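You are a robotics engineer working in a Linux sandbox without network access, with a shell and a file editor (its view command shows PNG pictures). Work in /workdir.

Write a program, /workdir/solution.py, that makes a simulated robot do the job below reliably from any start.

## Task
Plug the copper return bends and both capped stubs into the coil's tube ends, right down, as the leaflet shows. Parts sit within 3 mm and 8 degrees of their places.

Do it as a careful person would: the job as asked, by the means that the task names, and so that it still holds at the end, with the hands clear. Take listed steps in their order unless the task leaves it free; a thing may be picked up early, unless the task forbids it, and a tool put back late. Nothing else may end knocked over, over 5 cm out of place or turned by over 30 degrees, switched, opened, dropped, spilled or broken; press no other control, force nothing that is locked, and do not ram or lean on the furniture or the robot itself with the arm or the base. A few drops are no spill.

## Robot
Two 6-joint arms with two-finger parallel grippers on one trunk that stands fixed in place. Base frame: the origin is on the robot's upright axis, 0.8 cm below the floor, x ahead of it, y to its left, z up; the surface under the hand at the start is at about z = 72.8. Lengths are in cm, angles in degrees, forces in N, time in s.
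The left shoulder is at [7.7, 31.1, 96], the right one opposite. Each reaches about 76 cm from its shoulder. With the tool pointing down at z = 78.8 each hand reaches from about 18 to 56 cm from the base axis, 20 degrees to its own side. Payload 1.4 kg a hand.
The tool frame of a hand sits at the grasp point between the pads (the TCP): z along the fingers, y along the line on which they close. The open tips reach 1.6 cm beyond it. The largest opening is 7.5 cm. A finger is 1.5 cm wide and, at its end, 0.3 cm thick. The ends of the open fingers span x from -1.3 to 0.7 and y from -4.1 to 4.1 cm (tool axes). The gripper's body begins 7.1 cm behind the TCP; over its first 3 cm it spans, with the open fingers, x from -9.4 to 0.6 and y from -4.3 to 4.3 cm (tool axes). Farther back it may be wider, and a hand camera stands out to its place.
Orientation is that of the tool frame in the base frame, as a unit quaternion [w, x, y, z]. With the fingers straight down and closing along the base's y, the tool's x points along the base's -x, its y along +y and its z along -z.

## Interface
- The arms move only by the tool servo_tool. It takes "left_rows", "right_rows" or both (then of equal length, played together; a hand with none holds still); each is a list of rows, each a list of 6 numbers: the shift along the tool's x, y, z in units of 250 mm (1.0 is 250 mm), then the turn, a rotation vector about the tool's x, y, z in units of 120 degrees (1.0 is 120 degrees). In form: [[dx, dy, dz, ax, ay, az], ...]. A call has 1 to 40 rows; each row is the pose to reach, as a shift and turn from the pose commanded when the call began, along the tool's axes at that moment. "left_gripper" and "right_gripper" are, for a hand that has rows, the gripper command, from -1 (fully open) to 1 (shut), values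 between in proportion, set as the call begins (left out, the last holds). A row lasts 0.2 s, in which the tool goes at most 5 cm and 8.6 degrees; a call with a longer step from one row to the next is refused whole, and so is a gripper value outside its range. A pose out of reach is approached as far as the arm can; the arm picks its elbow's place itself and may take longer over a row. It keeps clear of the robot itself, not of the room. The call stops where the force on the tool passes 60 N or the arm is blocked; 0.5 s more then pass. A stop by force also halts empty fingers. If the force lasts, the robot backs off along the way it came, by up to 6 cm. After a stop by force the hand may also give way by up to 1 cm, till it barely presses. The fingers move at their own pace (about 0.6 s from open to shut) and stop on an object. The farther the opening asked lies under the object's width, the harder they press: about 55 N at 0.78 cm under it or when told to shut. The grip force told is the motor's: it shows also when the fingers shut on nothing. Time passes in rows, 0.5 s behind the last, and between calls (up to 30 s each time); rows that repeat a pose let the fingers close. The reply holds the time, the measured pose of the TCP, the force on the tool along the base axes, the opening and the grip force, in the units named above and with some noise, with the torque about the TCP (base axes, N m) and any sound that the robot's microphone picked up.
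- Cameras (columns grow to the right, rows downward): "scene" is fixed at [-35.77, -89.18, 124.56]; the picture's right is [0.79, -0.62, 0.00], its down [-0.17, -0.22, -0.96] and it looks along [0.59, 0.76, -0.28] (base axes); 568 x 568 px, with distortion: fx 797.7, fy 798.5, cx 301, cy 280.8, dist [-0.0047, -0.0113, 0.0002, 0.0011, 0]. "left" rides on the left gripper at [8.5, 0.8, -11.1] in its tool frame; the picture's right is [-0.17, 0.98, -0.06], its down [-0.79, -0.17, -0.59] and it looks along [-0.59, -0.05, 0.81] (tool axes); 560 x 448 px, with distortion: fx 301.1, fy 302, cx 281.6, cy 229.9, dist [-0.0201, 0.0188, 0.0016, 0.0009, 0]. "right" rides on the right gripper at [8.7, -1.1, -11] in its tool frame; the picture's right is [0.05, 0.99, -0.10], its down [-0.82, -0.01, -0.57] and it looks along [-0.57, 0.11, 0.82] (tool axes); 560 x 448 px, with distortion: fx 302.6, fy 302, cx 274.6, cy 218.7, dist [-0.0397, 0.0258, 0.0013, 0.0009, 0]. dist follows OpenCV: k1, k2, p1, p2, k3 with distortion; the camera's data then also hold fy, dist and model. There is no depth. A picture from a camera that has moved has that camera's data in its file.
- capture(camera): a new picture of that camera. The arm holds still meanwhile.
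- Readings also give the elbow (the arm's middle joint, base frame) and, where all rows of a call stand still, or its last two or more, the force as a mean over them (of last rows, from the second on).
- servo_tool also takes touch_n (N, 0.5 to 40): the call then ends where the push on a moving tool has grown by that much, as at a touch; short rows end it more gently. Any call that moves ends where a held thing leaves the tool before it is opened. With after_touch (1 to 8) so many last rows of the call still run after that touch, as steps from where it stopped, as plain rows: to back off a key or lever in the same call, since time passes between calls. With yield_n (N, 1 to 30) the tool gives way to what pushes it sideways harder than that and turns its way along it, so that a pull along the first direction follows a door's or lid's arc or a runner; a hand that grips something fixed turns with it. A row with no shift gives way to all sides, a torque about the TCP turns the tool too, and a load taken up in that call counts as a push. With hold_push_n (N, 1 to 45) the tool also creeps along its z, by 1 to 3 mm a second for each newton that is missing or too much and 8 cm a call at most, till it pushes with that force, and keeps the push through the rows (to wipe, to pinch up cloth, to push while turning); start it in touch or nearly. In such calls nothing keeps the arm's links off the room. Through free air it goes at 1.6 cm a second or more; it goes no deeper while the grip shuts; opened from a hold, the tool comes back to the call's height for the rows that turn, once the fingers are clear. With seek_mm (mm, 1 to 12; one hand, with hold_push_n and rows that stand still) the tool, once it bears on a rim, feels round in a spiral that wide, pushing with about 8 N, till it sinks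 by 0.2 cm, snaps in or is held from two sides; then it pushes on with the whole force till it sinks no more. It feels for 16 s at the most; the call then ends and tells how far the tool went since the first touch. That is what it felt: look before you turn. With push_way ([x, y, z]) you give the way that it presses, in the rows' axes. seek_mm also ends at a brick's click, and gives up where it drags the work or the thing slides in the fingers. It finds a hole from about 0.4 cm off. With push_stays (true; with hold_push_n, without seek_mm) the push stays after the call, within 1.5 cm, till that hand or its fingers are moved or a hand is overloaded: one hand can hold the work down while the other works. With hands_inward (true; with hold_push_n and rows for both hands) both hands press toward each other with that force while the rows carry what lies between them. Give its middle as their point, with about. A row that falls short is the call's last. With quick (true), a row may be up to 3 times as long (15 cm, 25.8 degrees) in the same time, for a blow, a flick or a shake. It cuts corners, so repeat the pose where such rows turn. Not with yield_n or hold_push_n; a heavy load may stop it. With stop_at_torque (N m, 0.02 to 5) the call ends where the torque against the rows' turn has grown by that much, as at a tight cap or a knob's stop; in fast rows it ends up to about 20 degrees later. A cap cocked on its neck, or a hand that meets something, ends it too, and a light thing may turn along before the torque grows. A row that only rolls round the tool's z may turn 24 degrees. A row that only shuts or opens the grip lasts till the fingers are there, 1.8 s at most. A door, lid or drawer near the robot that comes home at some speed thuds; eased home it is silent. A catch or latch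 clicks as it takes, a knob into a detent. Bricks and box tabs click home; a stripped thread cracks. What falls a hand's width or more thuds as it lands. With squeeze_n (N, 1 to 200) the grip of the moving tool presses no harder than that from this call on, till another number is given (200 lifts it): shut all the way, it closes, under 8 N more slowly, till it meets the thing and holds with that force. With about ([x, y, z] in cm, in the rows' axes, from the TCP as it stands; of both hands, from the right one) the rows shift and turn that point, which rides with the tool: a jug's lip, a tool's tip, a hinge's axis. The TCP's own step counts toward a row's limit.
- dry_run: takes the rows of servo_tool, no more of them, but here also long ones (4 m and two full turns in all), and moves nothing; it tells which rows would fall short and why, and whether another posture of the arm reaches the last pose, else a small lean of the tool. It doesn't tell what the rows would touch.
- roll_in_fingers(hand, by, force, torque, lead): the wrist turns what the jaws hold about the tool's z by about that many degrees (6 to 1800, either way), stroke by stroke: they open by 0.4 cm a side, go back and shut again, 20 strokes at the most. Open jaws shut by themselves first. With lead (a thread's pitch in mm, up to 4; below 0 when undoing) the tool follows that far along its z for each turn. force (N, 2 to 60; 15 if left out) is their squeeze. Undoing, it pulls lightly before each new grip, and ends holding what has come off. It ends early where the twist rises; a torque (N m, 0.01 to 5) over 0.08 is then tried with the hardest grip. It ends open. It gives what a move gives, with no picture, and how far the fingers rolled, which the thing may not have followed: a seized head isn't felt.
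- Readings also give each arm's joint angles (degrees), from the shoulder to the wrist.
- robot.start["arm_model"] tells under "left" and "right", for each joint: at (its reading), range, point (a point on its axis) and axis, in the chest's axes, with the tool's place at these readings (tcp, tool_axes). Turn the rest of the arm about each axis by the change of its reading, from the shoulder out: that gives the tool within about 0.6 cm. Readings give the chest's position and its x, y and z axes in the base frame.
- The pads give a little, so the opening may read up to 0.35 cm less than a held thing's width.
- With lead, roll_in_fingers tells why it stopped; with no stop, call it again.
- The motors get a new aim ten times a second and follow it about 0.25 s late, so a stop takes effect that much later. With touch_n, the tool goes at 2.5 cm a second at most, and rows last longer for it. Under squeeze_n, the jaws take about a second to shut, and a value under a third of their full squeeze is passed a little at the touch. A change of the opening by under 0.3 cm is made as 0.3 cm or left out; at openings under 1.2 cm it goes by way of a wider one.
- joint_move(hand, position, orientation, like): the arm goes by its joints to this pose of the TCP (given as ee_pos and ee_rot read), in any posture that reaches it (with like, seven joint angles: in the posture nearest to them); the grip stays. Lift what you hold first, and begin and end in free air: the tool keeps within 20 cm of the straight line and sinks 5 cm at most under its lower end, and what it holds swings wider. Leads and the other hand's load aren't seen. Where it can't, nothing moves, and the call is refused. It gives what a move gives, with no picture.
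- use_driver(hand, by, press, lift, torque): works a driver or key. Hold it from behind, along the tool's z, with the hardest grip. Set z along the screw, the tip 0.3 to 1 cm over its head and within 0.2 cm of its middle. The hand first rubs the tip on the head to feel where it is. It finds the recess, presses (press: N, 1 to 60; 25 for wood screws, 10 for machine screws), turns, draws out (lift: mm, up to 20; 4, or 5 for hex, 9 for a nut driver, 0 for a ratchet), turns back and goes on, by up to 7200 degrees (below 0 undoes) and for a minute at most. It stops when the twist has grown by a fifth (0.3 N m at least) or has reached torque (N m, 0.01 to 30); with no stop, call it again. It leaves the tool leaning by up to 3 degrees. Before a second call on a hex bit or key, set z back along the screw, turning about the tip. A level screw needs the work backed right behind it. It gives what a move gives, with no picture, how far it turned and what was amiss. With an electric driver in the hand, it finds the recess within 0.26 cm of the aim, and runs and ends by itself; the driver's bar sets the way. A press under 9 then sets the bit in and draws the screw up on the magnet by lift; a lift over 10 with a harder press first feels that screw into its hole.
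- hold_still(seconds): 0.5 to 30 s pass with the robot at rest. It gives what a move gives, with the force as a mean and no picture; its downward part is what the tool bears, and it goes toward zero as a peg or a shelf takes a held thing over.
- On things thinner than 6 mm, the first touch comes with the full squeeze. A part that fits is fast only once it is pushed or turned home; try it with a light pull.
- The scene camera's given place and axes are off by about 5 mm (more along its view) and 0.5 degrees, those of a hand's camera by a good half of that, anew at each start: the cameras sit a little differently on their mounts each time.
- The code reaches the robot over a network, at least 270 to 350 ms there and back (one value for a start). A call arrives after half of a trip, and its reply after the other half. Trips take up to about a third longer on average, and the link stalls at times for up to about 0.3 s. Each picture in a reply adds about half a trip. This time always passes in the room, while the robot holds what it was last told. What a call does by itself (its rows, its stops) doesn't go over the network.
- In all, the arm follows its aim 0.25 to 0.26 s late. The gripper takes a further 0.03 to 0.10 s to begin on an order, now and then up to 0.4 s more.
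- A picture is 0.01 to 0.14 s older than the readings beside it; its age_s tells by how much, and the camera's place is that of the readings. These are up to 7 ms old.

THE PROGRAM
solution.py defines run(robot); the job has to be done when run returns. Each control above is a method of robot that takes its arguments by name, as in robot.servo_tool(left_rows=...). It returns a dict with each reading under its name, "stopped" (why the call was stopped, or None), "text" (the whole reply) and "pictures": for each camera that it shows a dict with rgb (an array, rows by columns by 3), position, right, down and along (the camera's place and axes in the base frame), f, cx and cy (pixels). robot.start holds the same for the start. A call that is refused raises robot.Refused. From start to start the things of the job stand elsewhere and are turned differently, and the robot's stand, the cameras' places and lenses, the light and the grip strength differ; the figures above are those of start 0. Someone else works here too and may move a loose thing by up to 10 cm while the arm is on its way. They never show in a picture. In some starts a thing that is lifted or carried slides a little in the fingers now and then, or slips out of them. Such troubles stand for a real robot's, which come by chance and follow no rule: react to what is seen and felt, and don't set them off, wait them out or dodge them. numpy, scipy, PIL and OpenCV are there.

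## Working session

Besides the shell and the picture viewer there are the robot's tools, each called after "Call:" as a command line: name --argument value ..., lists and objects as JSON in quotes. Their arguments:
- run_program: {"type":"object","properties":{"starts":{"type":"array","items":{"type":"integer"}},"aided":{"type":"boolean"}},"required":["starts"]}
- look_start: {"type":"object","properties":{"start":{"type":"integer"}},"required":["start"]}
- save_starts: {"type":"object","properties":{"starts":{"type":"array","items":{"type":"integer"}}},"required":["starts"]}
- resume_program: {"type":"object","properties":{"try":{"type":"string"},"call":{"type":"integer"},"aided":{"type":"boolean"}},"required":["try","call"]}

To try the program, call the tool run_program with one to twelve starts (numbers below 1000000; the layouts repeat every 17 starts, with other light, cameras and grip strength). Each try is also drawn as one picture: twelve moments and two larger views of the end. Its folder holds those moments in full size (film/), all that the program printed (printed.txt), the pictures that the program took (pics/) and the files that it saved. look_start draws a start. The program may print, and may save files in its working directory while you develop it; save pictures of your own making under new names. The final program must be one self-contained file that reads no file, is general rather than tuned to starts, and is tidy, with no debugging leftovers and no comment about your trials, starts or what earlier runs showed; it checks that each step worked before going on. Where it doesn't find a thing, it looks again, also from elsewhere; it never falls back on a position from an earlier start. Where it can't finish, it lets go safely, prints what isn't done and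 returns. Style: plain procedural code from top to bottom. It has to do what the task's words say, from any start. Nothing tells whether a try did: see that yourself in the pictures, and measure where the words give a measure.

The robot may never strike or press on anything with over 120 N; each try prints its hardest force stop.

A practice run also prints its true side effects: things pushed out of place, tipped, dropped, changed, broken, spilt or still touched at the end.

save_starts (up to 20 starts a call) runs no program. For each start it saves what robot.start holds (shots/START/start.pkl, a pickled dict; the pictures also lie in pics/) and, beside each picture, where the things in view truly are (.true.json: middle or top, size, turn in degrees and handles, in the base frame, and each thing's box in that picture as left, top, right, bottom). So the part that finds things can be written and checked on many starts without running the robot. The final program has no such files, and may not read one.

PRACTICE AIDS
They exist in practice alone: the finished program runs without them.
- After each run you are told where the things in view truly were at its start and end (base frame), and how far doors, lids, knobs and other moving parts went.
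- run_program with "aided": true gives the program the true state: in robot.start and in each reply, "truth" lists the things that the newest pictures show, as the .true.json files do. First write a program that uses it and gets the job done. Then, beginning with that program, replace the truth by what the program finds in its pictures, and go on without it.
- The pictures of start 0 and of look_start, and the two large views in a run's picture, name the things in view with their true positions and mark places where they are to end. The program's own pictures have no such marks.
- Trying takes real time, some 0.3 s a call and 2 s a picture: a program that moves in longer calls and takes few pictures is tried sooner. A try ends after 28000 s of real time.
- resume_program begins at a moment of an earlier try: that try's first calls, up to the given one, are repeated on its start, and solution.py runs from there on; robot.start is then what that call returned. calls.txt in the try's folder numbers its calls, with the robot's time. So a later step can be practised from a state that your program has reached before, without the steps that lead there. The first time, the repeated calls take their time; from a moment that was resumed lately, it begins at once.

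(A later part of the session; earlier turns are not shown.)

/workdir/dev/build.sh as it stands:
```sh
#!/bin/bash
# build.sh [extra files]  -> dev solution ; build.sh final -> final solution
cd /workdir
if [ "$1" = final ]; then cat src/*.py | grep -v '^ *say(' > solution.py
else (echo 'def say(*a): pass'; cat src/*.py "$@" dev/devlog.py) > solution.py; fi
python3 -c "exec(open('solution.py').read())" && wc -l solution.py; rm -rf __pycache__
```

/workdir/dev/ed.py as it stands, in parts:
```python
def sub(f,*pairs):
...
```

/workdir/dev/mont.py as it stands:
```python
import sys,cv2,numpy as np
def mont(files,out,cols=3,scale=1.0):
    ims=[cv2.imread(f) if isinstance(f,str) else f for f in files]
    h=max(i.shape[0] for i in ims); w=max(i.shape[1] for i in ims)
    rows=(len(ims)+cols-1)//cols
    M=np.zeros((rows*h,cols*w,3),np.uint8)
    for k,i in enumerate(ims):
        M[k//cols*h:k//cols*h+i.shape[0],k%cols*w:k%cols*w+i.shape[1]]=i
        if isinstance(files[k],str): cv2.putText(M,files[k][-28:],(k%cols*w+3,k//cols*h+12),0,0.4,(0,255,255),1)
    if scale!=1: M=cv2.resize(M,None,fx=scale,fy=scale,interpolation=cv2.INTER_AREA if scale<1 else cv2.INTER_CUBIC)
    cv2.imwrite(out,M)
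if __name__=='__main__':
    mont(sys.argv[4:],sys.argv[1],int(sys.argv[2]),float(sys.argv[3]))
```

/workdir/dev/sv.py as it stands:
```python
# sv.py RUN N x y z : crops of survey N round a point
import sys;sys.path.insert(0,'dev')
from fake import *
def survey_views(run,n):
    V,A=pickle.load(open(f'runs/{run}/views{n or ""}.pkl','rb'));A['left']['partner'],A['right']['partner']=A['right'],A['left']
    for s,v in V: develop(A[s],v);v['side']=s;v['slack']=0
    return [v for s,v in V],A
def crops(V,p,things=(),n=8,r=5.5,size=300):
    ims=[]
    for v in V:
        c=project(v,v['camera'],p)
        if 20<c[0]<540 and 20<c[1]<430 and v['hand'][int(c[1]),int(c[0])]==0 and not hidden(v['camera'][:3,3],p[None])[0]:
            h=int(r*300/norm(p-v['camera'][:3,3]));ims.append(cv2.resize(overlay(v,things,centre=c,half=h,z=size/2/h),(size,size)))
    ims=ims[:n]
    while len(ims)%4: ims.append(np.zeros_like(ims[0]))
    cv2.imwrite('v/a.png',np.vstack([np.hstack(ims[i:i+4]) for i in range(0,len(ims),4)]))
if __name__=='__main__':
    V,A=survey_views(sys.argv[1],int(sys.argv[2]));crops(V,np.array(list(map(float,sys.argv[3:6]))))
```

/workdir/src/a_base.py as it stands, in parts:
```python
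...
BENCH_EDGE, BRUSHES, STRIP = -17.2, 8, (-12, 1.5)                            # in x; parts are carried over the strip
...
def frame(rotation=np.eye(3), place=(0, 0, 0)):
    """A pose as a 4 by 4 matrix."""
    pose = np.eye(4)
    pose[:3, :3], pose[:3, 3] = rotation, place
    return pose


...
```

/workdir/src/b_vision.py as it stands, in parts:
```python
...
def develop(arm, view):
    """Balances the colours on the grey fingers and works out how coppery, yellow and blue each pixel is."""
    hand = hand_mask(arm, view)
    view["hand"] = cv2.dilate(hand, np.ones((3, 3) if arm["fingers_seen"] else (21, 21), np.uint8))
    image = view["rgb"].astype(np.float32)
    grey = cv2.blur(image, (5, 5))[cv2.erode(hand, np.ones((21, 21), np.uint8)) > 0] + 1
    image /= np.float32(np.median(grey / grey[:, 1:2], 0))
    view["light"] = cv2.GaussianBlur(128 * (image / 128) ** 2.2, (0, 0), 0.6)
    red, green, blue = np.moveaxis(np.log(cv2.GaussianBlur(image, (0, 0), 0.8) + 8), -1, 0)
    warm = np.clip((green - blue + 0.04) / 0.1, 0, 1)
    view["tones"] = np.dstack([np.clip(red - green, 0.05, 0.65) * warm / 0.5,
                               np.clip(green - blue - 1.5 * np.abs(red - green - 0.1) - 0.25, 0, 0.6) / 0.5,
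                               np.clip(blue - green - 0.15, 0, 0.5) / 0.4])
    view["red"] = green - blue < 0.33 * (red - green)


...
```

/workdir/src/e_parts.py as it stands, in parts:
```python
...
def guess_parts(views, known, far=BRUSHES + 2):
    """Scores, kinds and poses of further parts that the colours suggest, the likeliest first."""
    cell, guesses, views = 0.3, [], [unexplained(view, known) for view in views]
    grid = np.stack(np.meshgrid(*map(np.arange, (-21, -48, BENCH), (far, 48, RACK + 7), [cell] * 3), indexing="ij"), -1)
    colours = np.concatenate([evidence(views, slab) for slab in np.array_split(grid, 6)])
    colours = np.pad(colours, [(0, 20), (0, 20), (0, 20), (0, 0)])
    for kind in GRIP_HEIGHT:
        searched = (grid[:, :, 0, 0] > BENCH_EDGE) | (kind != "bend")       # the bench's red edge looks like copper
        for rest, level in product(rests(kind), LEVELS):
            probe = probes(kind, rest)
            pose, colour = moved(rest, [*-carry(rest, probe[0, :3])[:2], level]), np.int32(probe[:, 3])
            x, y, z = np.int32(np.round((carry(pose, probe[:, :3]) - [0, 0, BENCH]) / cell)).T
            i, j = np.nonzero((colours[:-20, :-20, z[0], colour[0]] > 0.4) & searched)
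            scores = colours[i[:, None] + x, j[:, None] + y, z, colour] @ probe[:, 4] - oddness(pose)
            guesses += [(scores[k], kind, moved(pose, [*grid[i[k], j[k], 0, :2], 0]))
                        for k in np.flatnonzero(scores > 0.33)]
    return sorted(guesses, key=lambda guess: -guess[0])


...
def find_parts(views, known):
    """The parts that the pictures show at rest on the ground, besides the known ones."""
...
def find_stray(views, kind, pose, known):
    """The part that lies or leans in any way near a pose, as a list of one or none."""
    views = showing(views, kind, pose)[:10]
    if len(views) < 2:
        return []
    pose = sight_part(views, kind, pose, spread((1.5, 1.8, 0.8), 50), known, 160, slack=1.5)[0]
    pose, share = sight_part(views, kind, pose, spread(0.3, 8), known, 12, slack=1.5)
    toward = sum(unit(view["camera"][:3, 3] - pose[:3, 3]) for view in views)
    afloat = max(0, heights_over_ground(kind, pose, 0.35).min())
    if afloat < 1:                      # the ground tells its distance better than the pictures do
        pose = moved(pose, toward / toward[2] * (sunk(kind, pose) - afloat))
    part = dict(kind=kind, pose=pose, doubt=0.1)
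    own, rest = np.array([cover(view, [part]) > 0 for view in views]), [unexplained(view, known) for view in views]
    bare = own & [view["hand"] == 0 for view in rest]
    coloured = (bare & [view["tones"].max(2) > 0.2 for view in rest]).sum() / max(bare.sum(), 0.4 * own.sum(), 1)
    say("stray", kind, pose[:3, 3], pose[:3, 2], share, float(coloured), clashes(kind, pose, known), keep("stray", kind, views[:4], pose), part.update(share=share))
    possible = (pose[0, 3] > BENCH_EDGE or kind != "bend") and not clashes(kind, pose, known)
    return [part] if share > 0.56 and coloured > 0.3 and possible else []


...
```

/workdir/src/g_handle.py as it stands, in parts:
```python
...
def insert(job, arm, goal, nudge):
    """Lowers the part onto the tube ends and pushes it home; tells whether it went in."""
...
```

Call:
run_program --starts '[119,120,121,122,123,124,125,126,127,128]'

```text
start 119: the program ran to its end; ended at 901 s after 507 calls; force stops 0; side effects: none; picture: runs/028_start119/film.png
truly, at the start (base frame, cm): return bend middle [34.8, 28.4, 75.5], turned 83.0 degrees; return bend middle [42.2, 32.6, 75.5], turned -10.0 degrees; return bend middle [44.1, 27.3, 75.5], turned 83.0 degrees; return bend middle [48.8, 26.7, 75.5], turned 83.0 degrees; return bend middle [29.9, -25.3, 74.7], turned -165.0 degrees; return bend middle [38.6, -18.5, 75.5], turned 83.0 degrees; return bend middle [43.3, -19.0, 75.5], turned 83.0 degrees; yellow capped inlet stub middle [29.5, -15.2, 77.2], turned 11.0 degrees; blue capped outlet stub middle [29.0, -19.5, 77.2], turned 61.0 degrees; evaporator coil middle [43.7, 4.1, 79.9], turned -97.0 degrees; coil job board middle [39.0, 4.7, 73.8], turned -97.0 degrees; coil leaflet middle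 [58.7, -11.3, 86.1], turned -97.0 degrees; sponge middle [44.9, -39.4, 74.5]
truly, at the end (base frame, cm): return bend middle [43.1, 12.3, 86.9], turned -97.0 degrees; return bend middle [45.9, 10.2, 86.9], turned -97.0 degrees; return bend middle [45.1, 3.1, 86.9], turned 83.0 degrees; return bend middle [42.2, 5.2, 86.9], turned 83.0 degrees; return bend middle [42.2, -8.3, 86.9], turned 143.0 degrees; return bend middle [44.2, -4.1, 86.9], turned 83.0 degrees; return bend middle [41.4, -1.9, 86.9], turned 83.0 degrees; yellow capped inlet stub middle [43.7, 17.7, 88.5], turned 53.0 degrees; blue capped outlet stub middle [46.6, 15.5, 88.5], turned 96.0 degrees; sponge middle [44.9, -39.4, 74.5]; paint brush middle [57.5, 29.1, 73.6], turned -86.0 degrees; degreaser spray middle [70.8, -45.4, 86.3], turned -151.0 degrees
truly, parts that move: long nose pliers handle turns from 0 (shut) to 35 (open) degrees: -0 at the start, -0 to -0 on the way, -0 at the end; degreaser spray trigger turns from 0 (shut) to 20 (open) degrees: -0 at the start, -0 to -0 on the way, -0 at the end
9 of 9 parts are in place.
calls 508 real 1307 cpu 110

start 120: the program ran to its end; ended at 896 s after 507 calls; force stops 0; side effects: none; picture: runs/028_start120/film.png
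truly, at the start (base frame, cm): return bend middle [40.6, 4.6, 74.4], turned -58.0 degrees; return bend middle [38.5, 14.8, 74.4], turned 54.0 degrees; return bend middle [48.1, 26.5, 74.4], turned 86.0 degrees; return bend middle [52.9, 26.2, 74.4], turned 86.0 degrees; return bend middle [41.7, -27.0, 73.5], turned -2.0 degrees; return bend middle [45.1, -20.7, 74.4], turned 86.0 degrees; return bend middle [48.9, -28.3, 73.5], turned 166.0 degrees; yellow capped inlet stub middle [33.0, -20.7, 76.1], turned 67.0 degrees; blue capped outlet stub middle [32.1, -23.6, 76.1], turned 44.0 degrees; evaporator coil middle [49.0, 2.8, 78.9], turned -94.0 degrees; coil job board middle [44.2, 3.1, 72.6], turned -94.0 degrees; coil leaflet middle [64.7, -11.8, 84.9], turned -94.0 degrees
truly, at the end (base frame, cm): return bend middle [51.0, 9.1, 86.1], turned -94.0 degrees; return bend middle [50.5, 1.7, 86.1], turned 86.0 degrees; return bend middle [47.4, 3.8, 86.1], turned 86.0 degrees; return bend middle [47.9, 11.1, 86.1], turned 86.0 degrees; return bend middle [50.0, -5.6, 86.1], turned 86.0 degrees; return bend middle [47.0, -3.6, 86.1], turned 86.0 degrees; return bend middle [48.2, -10.1, 86.1], turned 146.0 degrees; yellow capped inlet stub middle [48.3, 16.6, 87.8], turned 115.0 degrees; blue capped outlet stub middle [51.3, 14.6, 87.8], turned 29.0 degrees; sponge middle [56.1, -45.8, 73.3]; degreaser spray trigger middle [72.4, -39.4, 94.2], turned to -0.0 degrees (shut 0.0, open 20.0)
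truly, parts that move: degreaser spray trigger turns from 0 (shut) to 20 (open) degrees: -0 at the start, -0 to -0 on the way, -0 at the end; long nose pliers handle turns from 0 (shut) to 35 (open) degrees: -0 at the start, -0 to -0 on the way, -0 at the end; bench scale tare button slides from 0 (shut) to 2 (open) mm: -0 at the start, -0 to -0 on the way, -0 at the end
9 of 9 parts are in place.
calls 508 real 1289 cpu 104

start 121: the program ran to its end; ended at 920 s after 494 calls; force stops 0; side effects: none; picture: runs/028_start121/film.png
truly, at the start (base frame, cm): return bend middle [37.5, 26.6, 74.2], turned 95.0 degrees; return bend middle [42.2, 27.0, 74.2], turned 95.0 degrees; return bend middle [46.8, 27.5, 74.2], turned 95.0 degrees; return bend middle [51.5, 27.9, 74.2], turned 95.0 degrees; return bend middle [44.4, -23.5, 74.2], turned 24.0 degrees; return bend middle [43.4, -28.8, 73.4], turned -47.0 degrees; return bend middle [55.5, -17.7, 74.2], turned 95.0 degrees; yellow capped inlet stub middle [42.2, -11.9, 75.9], turned -92.0 degrees; blue capped outlet stub middle [39.4, -22.5, 75.9], turned 123.0 degrees; evaporator coil middle [51.2, 4.9, 78.6], turned -85.0 degrees; coil job board middle [46.5, 4.4, 72.5], turned -85.0 degrees; coil leaflet middle [69.4, -7.1, 84.9], turned -85.0 degrees
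truly, at the end (base frame, cm): return bend middle [48.9, 12.7, 85.6], turned 95.0 degrees; return bend middle [52.2, 11.2, 85.6], turned 95.0 degrees; return bend middle [49.6, 5.6, 85.6], turned 95.0 degrees; return bend middle [52.8, 4.1, 85.6], turned 95.0 degrees; return bend middle [52.3, -7.5, 85.6], turned -25.0 degrees; return bend middle [50.2, -1.5, 85.6], turned -85.0 degrees; return bend middle [53.4, -3.0, 85.6], turned 95.0 degrees; yellow capped inlet stub middle [48.5, 18.0, 87.2], turned -51.0 degrees; blue capped outlet stub middle [51.7, 16.5, 87.2], turned 160.0 degrees; paint brush middle [60.8, 32.3, 72.5], turned -80.0 degrees; sponge middle [66.3, -42.3, 73.2]
truly, parts that move: degreaser spray trigger turns from 0 (shut) to 20 (open) degrees: -0 at the start, -0 to -0 on the way, -0 at the end; long nose pliers handle turns from 0 (shut) to 35 (open) degrees: -0 at the start, -0 to -0 on the way, -0 at the end; bench scale tare button slides from 0 (shut) to 2 (open) mm: -0 at the start, -0 to -0 on the way, -0 at the end
9 of 9 parts are in place.
calls 495 real 1368 cpu 117

start 122: the program ran to its end; ended at 952 s after 544 calls; force stops 0; side effects: none; picture: runs/028_start122/film.png
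truly, at the start (base frame, cm): return bend middle [29.7, 30.7, 75.5], turned 12.0 degrees; return bend middle [34.9, 36.8, 75.5], turned 96.0 degrees; return bend middle [39.7, 37.3, 75.5], turned 96.0 degrees; return bend middle [45.4, 43.3, 75.1], turned -49.0 degrees; return bend middle [41.4, -17.8, 73.3], turned -17.0 degrees; return bend middle [44.5, -9.5, 75.5], turned 96.0 degrees; return bend middle [49.3, -9.0, 75.5], turned 96.0 degrees; yellow capped inlet stub middle [32.4, -3.5, 77.2], turned -48.0 degrees; blue capped outlet stub middle [34.4, -14.8, 77.2], turned -73.0 degrees; evaporator coil middle [44.5, 14.2, 80.0], turned -84.0 degrees; coil job board middle [39.7, 13.7, 73.7], turned -84.0 degrees; paint brush middle [53.7, 41.8, 73.6], turned -85.0 degrees; coil leaflet middle [61.0, 3.7, 86.0], turned -84.0 degrees; sponge middle [55.3, -26.5, 74.4]; wire brush middle [62.7, 39.1, 74.8], turned -84.0 degrees
truly, at the end (base frame, cm): return bend middle [42.0, 22.2, 87.1], turned 96.0 degrees; return bend middle [42.8, 14.9, 87.1], turned -84.0 degrees; return bend middle [46.1, 13.4, 87.1], turned 96.0 degrees; return bend middle [45.3, 20.6, 87.1], turned -84.0 degrees; return bend middle [43.5, 7.6, 87.1], turned 96.0 degrees; return bend middle [45.8, 1.4, 87.1], turned -24.0 degrees; return bend middle [46.9, 6.1, 87.1], turned 96.0 degrees; yellow capped inlet stub middle [41.5, 27.6, 88.8], turned 13.0 degrees; blue capped outlet stub middle [44.8, 26.1, 88.8], turned -5.0 degrees; paint brush middle [53.7, 41.8, 73.6], turned -85.0 degrees; evaporator coil middle [44.4, 14.1, 80.0], turned -84.0 degrees; sponge middle [55.3, -26.5, 74.4]; wire brush middle [62.7, 39.1, 74.8], turned -84.0 degrees; coil job board middle [39.7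, 13.7, 73.7], turned -84.0 degrees
truly, parts that move: degreaser spray trigger turns from 0 (shut) to 20 (open) degrees: -0 at the start, -0 to -0 on the way, -0 at the end; long nose pliers handle turns from 0 (shut) to 35 (open) degrees: -0 at the start, -0 to -0 on the way, -0 at the end
9 of 9 parts are in place.
calls 545 real 1378 cpu 105

start 123: the program ran to its end; ended at 1131 s after 594 calls; force stops 0; side effects: none; picture: runs/028_start123/film.png
truly, at the start (base frame, cm): return bend middle [44.7, 29.3, 74.0], turned -68.0 degrees; return bend middle [48.5, 36.0, 74.0], turned 91.0 degrees; return bend middle [53.5, 36.1, 74.0], turned 91.0 degrees; return bend middle [61.1, 36.6, 74.0], turned -87.0 degrees; return bend middle [49.5, -12.7, 74.0], turned 91.0 degrees; return bend middle [54.4, -12.6, 74.0], turned 91.0 degrees; return bend middle [60.6, -20.4, 73.1], turned 78.0 degrees; yellow capped inlet stub middle [40.3, -13.8, 74.8], turned -56.0 degrees; blue capped outlet stub middle [44.4, -17.2, 75.7], turned 164.0 degrees
truly, at the end (base frame, cm): return bend middle [56.6, -1.4, 86.0], turned -29.0 degrees; return bend middle [57.9, 18.5, 86.0], turned 91.0 degrees; return bend middle [54.6, 20.3, 86.0], turned 91.0 degrees; return bend middle [54.7, 12.7, 86.0], turned -89.0 degrees; return bend middle [58.0, 10.9, 86.0], turned 91.0 degrees; return bend middle [54.9, 5.1, 86.0], turned 91.0 degrees; return bend middle [58.2, 3.3, 86.0], turned 91.0 degrees; yellow capped inlet stub middle [54.5, 26.0, 87.8], turned -8.0 degrees; blue capped outlet stub middle [57.8, 24.2, 87.8], turned -141.0 degrees
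truly, parts that move: degreaser spray trigger turns from 0 (shut) to 20 (open) degrees: -0 at the start, -0 to -0 on the way, -0 at the end; long nose pliers handle turns from 0 (shut) to 35 (open) degrees: -0 at the start, -0 to -0 on the way, -0 at the end
Setback with 5 parts in: the part sits badly in the fingers.
9 of 9 parts are in place.
calls 595 real 1561 cpu 140

start 124: the program ran to its end; ended at 908 s after 479 calls; force stops 0; side effects: none; picture: runs/028_start124/film.png
truly, at the start (base frame, cm): return bend middle [41.4, 30.1, 74.2], turned 75.0 degrees; return bend middle [45.3, 29.8, 74.2], turned -59.0 degrees; return bend middle [51.5, 39.0, 74.2], turned 94.0 degrees; return bend middle [56.2, 39.3, 74.2], turned 94.0 degrees; return bend middle [51.6, -15.1, 73.4], turned -84.0 degrees; return bend middle [55.1, -7.2, 74.2], turned 94.0 degrees; return bend middle [61.0, -14.4, 73.4], turned 137.0 degrees; yellow capped inlet stub middle [43.2, -6.7, 75.9], turned -177.0 degrees; blue capped outlet stub middle [43.6, -12.8, 75.9], turned -17.0 degrees; evaporator coil middle [55.6, 16.0, 78.6], turned -86.0 degrees; coil job board middle [50.9, 15.7, 72.5], turned -86.0 degrees
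truly, at the end (base frame, cm): return bend middle [56.7, 22.5, 85.6], turned 94.0 degrees; return bend middle [57.2, 15.3, 85.6], turned -86.0 degrees; return bend middle [53.4, 24.0, 85.6], turned 94.0 degrees; return bend middle [54.0, 16.8, 85.6], turned 94.0 degrees; return bend middle [54.6, 9.6, 85.6], turned -86.0 degrees; return bend middle [57.8, 8.1, 85.6], turned 94.0 degrees; return bend middle [56.6, 3.5, 85.6], turned 154.0 degrees; yellow capped inlet stub middle [53.0, 29.4, 87.3], turned -132.0 degrees; blue capped outlet stub middle [56.3, 27.9, 87.3], turned 30.0 degrees; paint brush middle [64.7, 43.4, 72.4], turned -85.0 degrees
truly, parts that move: long nose pliers handle turns from 0 (shut) to 35 (open) degrees: 0 at the start, 0 to 0 on the way, 0 at the end; degreaser spray trigger turns from 0 (shut) to 20 (open) degrees: -0 at the start, -0 to -0 on the way, -0 at the end
9 of 9 parts are in place.
calls 480 real 1297 cpu 127

start 125: the program ran to its end; ended at 924 s after 502 calls; force stops 0; side effects: none; picture: runs/028_start125/film.png
truly, at the start (base frame, cm): return bend middle [39.2, 16.4, 74.5], turned 85.0 degrees; return bend middle [39.7, 21.6, 74.5], turned -6.0 degrees; return bend middle [56.1, 27.7, 72.3], turned -133.0 degrees; return bend middle [52.7, 22.1, 74.1], turned 93.0 degrees; return bend middle [40.3, -32.5, 74.5], turned 85.0 degrees; return bend middle [45.2, -32.9, 74.5], turned 85.0 degrees; return bend middle [50.2, -33.3, 74.5], turned 85.0 degrees; yellow capped inlet stub middle [35.5, -29.8, 76.3], turned -106.0 degrees; blue capped outlet stub middle [33.4, -36.9, 76.3], turned -54.0 degrees
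truly, at the end (base frame, cm): return bend middle [51.2, -9.9, 86.6], turned 86.0 degrees; return bend middle [51.8, -2.3, 86.6], turned -95.0 degrees; return bend middle [47.5, -15.3, 86.6], turned 85.0 degrees; return bend middle [48.7, -0.2, 86.6], turned 85.0 degrees; return bend middle [50.6, -17.5, 86.6], turned 85.0 degrees; return bend middle [48.1, -7.8, 86.6], turned 85.0 degrees; return bend middle [48.6, -22.1, 86.6], turned -34.0 degrees; yellow capped inlet stub middle [49.1, 5.4, 88.3], turned 6.0 degrees; blue capped outlet stub middle [52.3, 3.3, 88.3], turned 59.0 degrees; sponge middle [61.7, -53.5, 73.3]; wiring loom middle [57.4, 74.2, 81.2]; degreaser spray trigger middle [72.2, -55.2, 94.2], turned to -0.0 degrees (shut 0.0, open 20.0)
truly, parts that move: degreaser spray trigger turns from 0 (shut) to 20 (open) degrees: -0 at the start, -0 to -0 on the way, -0 at the end; long nose pliers handle turns from 0 (shut) to 35 (open) degrees: -0 at the start, -0 to -0 on the way, -0 at the end; thermostat dial turns from -50 (shut) to 50 (open) degrees: -50 at the start, -50 to -50 on the way, -50 at the end; fresh air lever slides from 0 (shut) to 45 (open) mm: 0 at the start, 0 to 0 on the way, 0 at the end
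9 of 9 parts are in place.
calls 503 real 1347 cpu 119

start 126: the program ran to its end; ended at 899 s after 498 calls; force stops 0; side effects: none; picture: runs/028_start126/film.png
truly, at the start (base frame, cm): return bend middle [40.3, 14.6, 75.4], turned -42.0 degrees; return bend middle [44.2, 22.4, 75.4], turned 90.0 degrees; return bend middle [48.3, 28.9, 74.5], turned 16.0 degrees; return bend middle [54.7, 29.3, 74.5], turned -26.0 degrees; return bend middle [44.0, -25.3, 75.4], turned 90.0 degrees; return bend middle [48.9, -25.3, 75.4], turned 90.0 degrees; return bend middle [53.8, -25.3, 75.4], turned 90.0 degrees; yellow capped inlet stub middle [36.3, -20.7, 77.1], turned -159.0 degrees; blue capped outlet stub middle [39.2, -27.5, 77.1], turned -22.0 degrees
truly, at the end (base frame, cm): return bend middle [53.0, 5.0, 87.2], turned -90.0 degrees; return bend middle [49.8, 6.9, 87.2], turned 90.0 degrees; return bend middle [53.0, -2.4, 87.2], turned -90.0 degrees; return bend middle [49.8, -0.5, 87.2], turned -90.0 degrees; return bend middle [51.4, -14.4, 87.2], turned -30.0 degrees; return bend middle [49.8, -7.9, 87.2], turned 89.0 degrees; return bend middle [53.0, -9.8, 87.2], turned 89.0 degrees; yellow capped inlet stub middle [49.8, 12.5, 88.9], turned -111.0 degrees; blue capped outlet stub middle [53.0, 10.6, 88.9], turned -26.0 degrees; sponge middle [62.1, -48.1, 74.3]; degreaser spray trigger middle [74.8, -42.8, 95.2], turned to -0.0 degrees (shut 0.0, open 20.0)
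truly, parts that move: degreaser spray trigger turns from 0 (shut) to 20 (open) degrees: -0 at the start, -0 to -0 on the way, -0 at the end; long nose pliers handle turns from 0 (shut) to 35 (open) degrees: -0 at the start, -0 to -0 on the way, -0 at the end; thermostat dial turns from -50 (shut) to 50 (open) degrees: -50 at the start, -50 to -50 on the way, -50 at the end
9 of 9 parts are in place.
calls 499 real 1287 cpu 123

start 127: the program ran to its end; ended at 934 s after 514 calls; force stops 0; side effects: none; picture: runs/028_start127/film.png
truly, at the start (base frame, cm): return bend middle [37.7, 15.0, 74.3], turned -117.0 degrees; return bend middle [42.2, 27.5, 74.3], turned 87.0 degrees; return bend middle [35.6, 34.6, 73.5], turned -164.0 degrees; return bend middle [51.6, 27.0, 74.3], turned 87.0 degrees; return bend middle [39.8, -18.5, 74.3], turned 87.0 degrees; return bend middle [44.5, -18.8, 74.3], turned 87.0 degrees; return bend middle [49.7, -26.1, 74.0], turned -91.0 degrees; yellow capped inlet stub middle [31.3, -12.8, 75.1], turned -148.0 degrees; blue capped outlet stub middle [30.6, -25.7, 75.1], turned -122.0 degrees; evaporator coil middle [48.0, 4.1, 78.8], turned -93.0 degrees; coil job board middle [43.3, 4.4, 72.6], turned -93.0 degrees; coil leaflet middle [64.1, -10.2, 84.9], turned -93.0 degrees; sponge middle [58.4, -42.9, 73.3]
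truly, at the end (base frame, cm): return bend middle [46.9, 12.3, 85.7], turned -93.0 degrees; return bend middle [49.9, 10.3, 85.7], turned 87.0 degrees; return bend middle [49.5, 3.2, 85.7], turned 87.0 degrees; return bend middle [46.5, 5.1, 85.7], turned 87.0 degrees; return bend middle [46.1, -2.1, 85.7], turned 87.0 degrees; return bend middle [49.2, -4.0, 85.7], turned 87.0 degrees; return bend middle [47.4, -8.4, 85.7], turned -33.0 degrees; yellow capped inlet stub middle [47.2, 17.6, 87.4], turned -94.0 degrees; blue capped outlet stub middle [50.2, 15.7, 87.4], turned -95.0 degrees; sponge middle [58.4, -42.9, 73.3]; paint brush middle [61.2, 31.0, 72.4], turned -80.0 degrees
truly, parts that move: long nose pliers handle turns from 0 (shut) to 35 (open) degrees: -0 at the start, -0 to -0 on the way, -0 at the end; degreaser spray trigger turns from 0 (shut) to 20 (open) degrees: -0 at the start, -0 to -0 on the way, -0 at the end
9 of 9 parts are in place.
calls 515 real 1402 cpu 116

start 128: the program ran to its end; ended at 1101 s after 560 calls; force stops 0; side effects: none; picture: runs/028_start128/film.png
truly, at the start (base frame, cm): return bend middle [44.6, 8.5, 74.1], turned 91.0 degrees; return bend middle [52.9, 20.4, 74.1], turned 84.0 degrees; return bend middle [57.6, 19.9, 74.1], turned 84.0 degrees; return bend middle [62.3, 19.4, 74.1], turned 84.0 degrees; return bend middle [48.0, -25.8, 74.1], turned 84.0 degrees; return bend middle [52.1, -32.2, 73.7], turned -52.0 degrees; return bend middle [57.4, -26.8, 74.1], turned 84.0 degrees; yellow capped inlet stub middle [41.4, -21.4, 75.7], turned 25.0 degrees; blue capped outlet stub middle [40.5, -31.9, 74.9], turned 112.0 degrees
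truly, at the end (base frame, cm): return bend middle [58.2, -11.7, 85.5], turned 84.0 degrees; return bend middle [56.8, 4.8, 85.5], turned 84.0 degrees; return bend middle [59.7, 2.7, 85.5], turned 84.0 degrees; return bend middle [56.1, -2.4, 85.5], turned 84.0 degrees; return bend middle [55.3, -9.6, 85.5], turned 84.0 degrees; return bend middle [56.2, -16.0, 85.5], turned -36.0 degrees; return bend middle [59.0, -4.5, 85.5], turned 84.0 degrees; yellow capped inlet stub middle [57.4, 10.2, 87.2], turned 76.0 degrees; blue capped outlet stub middle [60.3, 8.1, 87.2], turned 88.0 degrees; sponge middle [64.9, -51.8, 73.0]
truly, parts that move: long nose pliers handle turns from 0 (shut) to 35 (open) degrees: -0 at the start, -0 to -0 on the way, -0 at the end
Setback with 8 parts in: a part is not where it was seen.
9 of 9 parts are in place.
calls 561 real 1581 cpu 215
```

```bash
cd /workdir && rm -rf runs/028_*/pics; python3 - <<'E'
import re,glob,numpy as np
for f in sorted(glob.glob('runs/028_*/note.txt')):
    S=[]
    for l in open(f):
        m=re.search(r'push (\d+) \[([^\]]*)\]',l)
        if m:
            if m[1]=='0': S.append(None)
            S[-1]=(m[1],float(m[2].split()[2]))
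    P=[max(map(float,m.split())) for m in re.findall(r'pull \[([^\]]*)\]',open(f).read())]
    C=[float(m.split()[2]) for m in re.findall(r'check \([^)]*\) [\d.]+ \[([^\]]*)\]',open(f).read())[-9:]]
    print(f[14:17],' '.join(a if z<.3 else f'X{a}:{z}' for a,z in S),'| max pull step',max(P),'| end heights',min(C),max(C))
E
grep -B14 SETBACK runs/028_start123/note.txt | grep -v trim | dev/sq | cut -c1-140; grep -B4 -A30 SETBACK runs/028_start128/note.txt | grep -v "trim\|check\|track" | dev/sq | cut -c1-140 | head -16; grep -h TEXT runs/028_*/note.txt | cut -d' ' -f2- | sort | uniq -c
```

```text
119 8 8 8 8 21 21 21 8 8 | max pull step 0.86 | end heights -0.05 -0.03
120 8 8 8 14 8 21 8 8 8 | max pull step 1.1 | end heights -0.05 -0.0
121 8 8 8 8 8 8 8 8 8 | max pull step 0.9 | end heights -0.08 -0.01
122 8 8 8 X0:0.91 8 8 21 14 8 8 | max pull step 2.63 | end heights -0.06 -0.01
123 8 8 8 8 8 X0:1.13 8 14 8 8 | max pull step 3.45 | end heights -0.06 -0.0
124 8 8 8 8 X8:1.12 8 8 8 8 8 | max pull step 2.84 | end heights -0.07 0.01
125 X30:0.41 8 8 8 8 8 8 8 8 | max pull step 2.46 | end heights -0.06 -0.02
126 8 8 8 8 8 8 8 8 8 | max pull step 2.18 | end heights -0.04 -0.0
127 8 8 8 8 8 8 8 8 8 | max pull step 1.17 | end heights -0.05 -0.01
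128 8 8 8 8 8 8 8 X0:1.24 8 8 | max pull step 3.49 | end heights -0.06 -0.01
[346] held [.24 -.06 -.01 -.58 -3.64 -.85] .97 [(.77, 296), (.94, 127)]
[346] off [.32 -.01 -.02] [1.16 -1.02 -4.16]
[354] held [.38 .08 -.1 .11 -3.19 2.43] .64 [(.8, 279), (.93, 137)]
[354] push 0 [.33 .18 1.13 -1.03 -5.68 2.28]
[357] track left .02 -.04 .16 .79 False
[359] held [.34 -.03 .08 .22 -10.62 .33] .96 [(.79, 293), (.91, 137)]
[359] SETBACK the part sits badly in the fingers
[467] PLAN 8 yellow right [-20. -3. -7.] -.80 (0, -120, 0, .8) 1.04 inf
[471] part 1 [. -. . .] .00
[471] part 12 [2.18 .2 -.28 .36] .19
[471] part 1 [. -. . .] .00
[471] SETBACK a part is not where it was seen
[511] stray yellow [-14.17 -19.49 -12.49] [-. .01 1.] .65 .52 False
[511] FOUND ('y', [-14.2, -19.5, -12.5], 1.0, .65)
[511] PLAN 8 yellow left [-14. -19. -12.] 1.00 (0, 48, 0, 1.4) 2.32 .69
[514] part 1 [.17 .08 -.06 -.] .87
[516] part 1 [-.01 -.02 .06 -.] .86
[518] part 1 [-.01 -. .02 -.] .81
[520] part 1 [-.01 .01 -.05 .] .83
[520] near 0 [-.18 .09 -.05]
[522] grip 1.71 [-.18 .1 -.06 -.01 -.02 .22]
[525] pull [.37 .69 .93] 1.50
[531] held [-.07 -.01 -.17 .26 .65 -9.11] .87 [(.78, 199), (.71, 177)]
```

View /workdir/runs/028_start119/film.png

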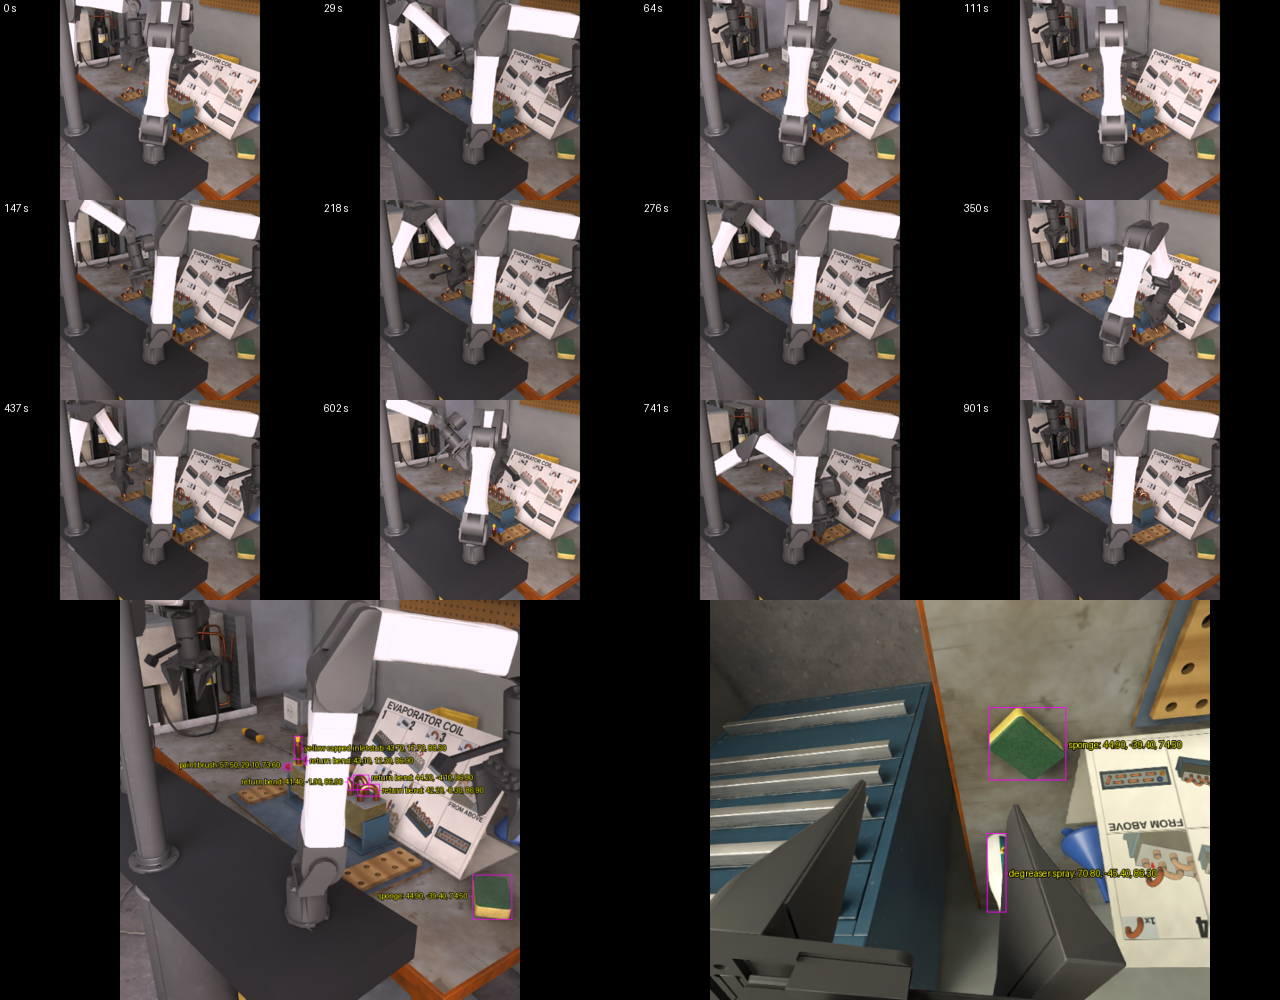

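```bash
cd /workdir && grep "stray\|FOUND" runs/028_start128/note.txt | dev/sq | cut -c1-420; grep -h FOUND runs/02[08]_*/note.txt | grep -o "('y', [^)]*)" | awk '{print $NF}' | tr -d ')' | sort -n | head -12 | tr '\n' ' '; OMP_NUM_THREADS=1 python3 - <<'E'
import sys;sys.path.insert(0,'/workdir/dev')
import fake
from sv import *
fake.say=lambda *a:print(a) if a[0]=='guess' and a[1]=='yellow' and a[4]>.4 else None
V,A=survey_views('028_start128',0);F=find_parts(V,[])
for p in F: print(p['kind'],p['pose'][:3,3],round(p['share'],2))
crops(V,np.array([-14.2,-19.5,-9]),[('yellow',frame(place=(-14.2,-19.5,-12.5)))],r=5)
E
```

```text
[75] stray yellow [-22.1 -16.89 -2.31] [.06 .27 -.96] .49 .69 False
[75] stray yellow [-20.09 -3.21 -7.22] [-.18 -.98 .05] .56 .54 False
[75] stray yellow [-19.12 -2.93 -10.29] [-.33 -.91 .26] .39 .50 False
[75] stray yellow [-18.47 -3.87 -12.87] [-.38 -.87 .32] .42 .43 False
[75] stray yellow [-19.82 -3.22 -8.] [-.24 -.95 .19] .52 .55 False
[75] stray yellow [-20.17 -3. -7.33] [.1 -.54 -.84] .67 .50 False
[75] FOUND ('b', [-14.0, -30.0, -13.4], 1.0, .89) ('b', [2.5, 23.1, -12.5], 1.0, .86) ('b', [-7.1, 23.1, -12.5], 1.0, .94) ('b', [2.2, -23.2, -12.5], 1.0, .93) ('b', [-2.4, 23.1, -12.5], 1.0, .86) ('b', [-7.2, -23.2, -12.5], 1.0, .92) ('b', [-14.2, 10.5, -12.5], 1.0, .89) ('b', [-2.8, -28.8, -12.8], .97, .76) ('y', [-20.2, -3.0, -7.3], -.84, .67)
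[511] stray yellow [-14.17 -19.49 -12.49] [-. .01 1.] .65 .52 False
[511] FOUND ('y', [-14.2, -19.5, -12.5], 1.0, .65)
0.65 0.67 0.74 0.78 0.78 0.79 0.79 0.79 0.79 0.79 0.79 0.79 ('guess', 'yellow', np.float64(0.6378569867828313), array([-14.1 , -19.49, -10.65]), np.float64(0.6534788922513867))
blue [-14.01 -30.02 -13.4 ] 0.89
yellow [-14.12 -19.47 -12.5 ] 0.64
bend [  2.48  23.11 -12.5 ] 0.86
bend [ -7.15  23.1  -12.5 ] 0.94
bend [  2.19 -23.18 -12.5 ] 0.93
bend [ -2.37  23.1  -12.5 ] 0.86
bend [ -7.2  -23.16 -12.5 ] 0.92
bend [-14.19  10.51 -12.5 ] 0.89
bend [ -2.77 -28.76 -12.83] 0.76
```

View /workdir/v/a.png

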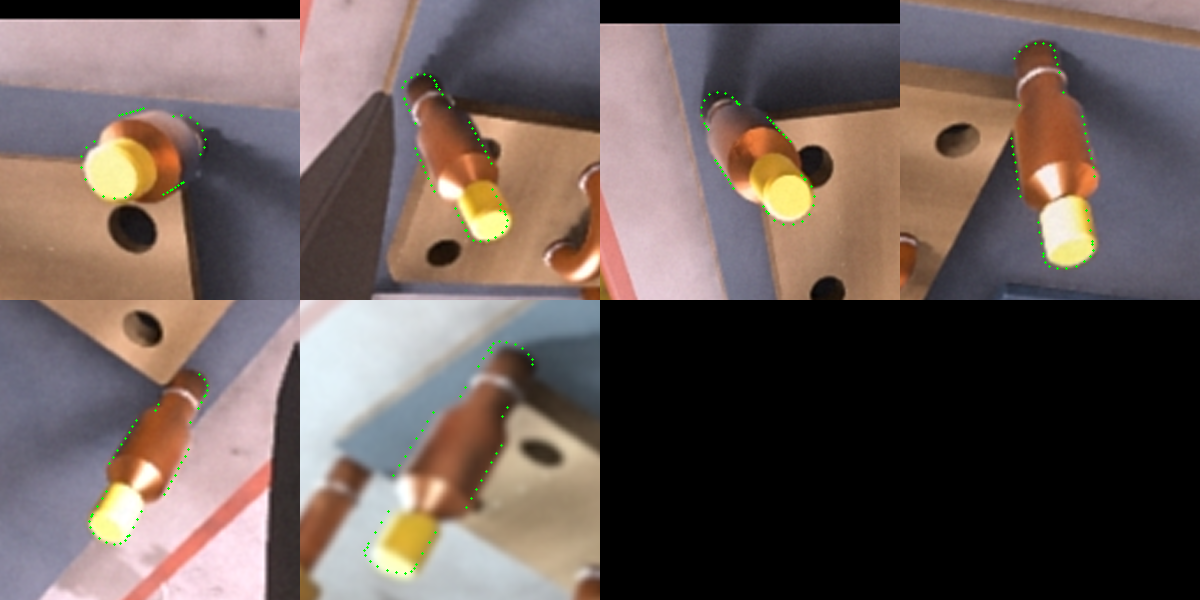

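```bash
cd /workdir && cp -r src src_028 && python3 - <<'E'
import sys; sys.path.insert(0,'dev')
from ed import sub
sub('e_parts.py',
('''        searched = (grid[:, :, 0, 0] > BENCH_EDGE) | (kind != "bend")       # the bench's red edge looks like copper''',
'''        searched = (grid[:, :, 0, 0] > BENCH_EDGE) | (kind == "blue")   # the edge is red, and the floor's line yellow'''),
('''BENCH_EDGE or kind != "bend")''','''BENCH_EDGE or kind == "blue")'''))
sub('b_vision.py',
('''    view["tones"] = np.dstack([np.clip(red - green, 0.05, 0.65) * warm / 0.5,
                               np.clip(green - blue - 1.5 * np.abs(red - green - 0.1) - 0.25, 0, 0.6) / 0.5,
''','''    yellow = green - blue - 1.5 * np.abs(red - green - 0.1) - 0.25
    glaring = (view["rgb"][..., :2].min(2) > 243) * np.minimum(green - blue, 1 - view["rgb"][..., 2] / np.float32(255))
    view["tones"] = np.dstack([np.clip(red - green, 0.05, 0.65) * warm / 0.5,
                               np.clip(np.maximum(yellow, 2 * glaring - 0.15), 0, 0.6) / 0.5,
'''))
E
dev/build.sh; cat > dev/t63.py <<'E'
import sys;sys.path.insert(0,'/workdir/dev')
import fake
from sv import *
for run in sys.argv[1:]:
    G=[];fake.say=lambda *a:G.append(a) if a[0]=='guess' else None
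    V,A=survey_views(run,0);F=find_parts(V,[]);assert V[0]['tones'].dtype==np.float32
    print(run,len(F),len(G),'yscore %.2f'%max(g[2] for g in G if g[1]=='yellow' and g[4]>.55),' '.join('%s%.2f'%(p['kind'][:2],p['share']) for p in F),flush=True)
E
(OMP_NUM_THREADS=1 timeout 500 python3 dev/t63.py 028_start12{8,7,6,5,4} 020_start10{0,1,2,3} > /tmp/a.txt 2>&1 &  OMP_NUM_THREADS=1 timeout 500 python3 dev/t63.py 028_start12{3,2,1,0} 028_start119 020_start10{4,5,6,7,8} > /tmp/b.txt 2>&1; wait); cat /tmp/a.txt /tmp/b.txt | sed 's/0\././g'
```

```text
1934 solution.py
028_start128 9 57 yscore .77 bl.89 ye.80 be.86 be.94 be.93 be.86 be.92 be.89 be.76
028_start127 9 60 yscore .94 ye.92 bl.95 be.93 be.95 be.90 be.91 be.91 be.80 be.85
028_start126 9 101 yscore .97 bl.97 ye.91 be.95 be.91 be.95 be.91 be.90 be.90 be.86
028_start125 9 90 yscore .98 ye.95 bl.88 be.91 be.90 be.88 be.90 be.87 be.82 be.83
028_start124 9 100 yscore 1.00 ye.88 bl.90 be.92 be.92 be.95 be.87 be.85 be.94 be.91
020_start100 9 85 yscore .85 bl.94 ye.80 be.96 be.93 be.93 be.96 be.94 be.89 be.80
020_start101 9 91 yscore .90 bl.96 ye.84 be.96 be.95 be.94 be.92 be.94 be.96 be.90
020_start102 9 113 yscore 1.03 ye.87 bl.97 be.94 be.90 be.92 be.89 be.91 be.88 be.91
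020_start103 9 105 yscore .97 ye.86 bl.93 be.95 be.92 be.92 be.94 be.95 be.83 be.88
028_start123 9 98 yscore .91 ye.94 bl.93 be.96 be.93 be.92 be.91 be.79 be.92 be.86
028_start122 9 52 yscore .89 ye.85 bl.90 be.95 be.94 be.93 be.83 be.95 be.80 be.89
028_start121 9 85 yscore .81 bl.93 ye.80 be.94 be.93 be.94 be.91 be.94 be.87 be.71
028_start120 9 73 yscore .93 ye.84 bl.93 be.91 be.90 be.91 be.94 be.94 be.86 be.77
028_start119 9 93 yscore .97 ye.85 bl.98 be.94 be.95 be.93 be.93 be.91 be.88 be.89
020_start104 9 51 yscore .70 bl.95 ye.74 be.94 be.95 be.93 be.96 be.96 be.88 be.78
020_start105 9 148 yscore .90 ye.89 bl.91 be.96 be.93 be.92 be.89 be.85 be.90 be.70
020_start106 9 126 yscore .97 ye.93 bl.94 be.94 be.91 be.92 be.88 be.95 be.92 be.81
020_start107 9 104 yscore .88 ye.90 bl.93 be.93 be.95 be.91 be.94 be.91 be.89 be.94
020_start108 9 108 yscore 1.00 ye.97 bl.90 be.93 be.93 be.92 be.91 be.90 be.91 be.89
```

```bash
cd /workdir && dev/build.sh final && awk 'length>120' solution.py; grep -n "say\b\|keep(\|pickle\|open(\|truth" solution.py; cp solution.py final_029.py
```

```text
1857 solution.py
```

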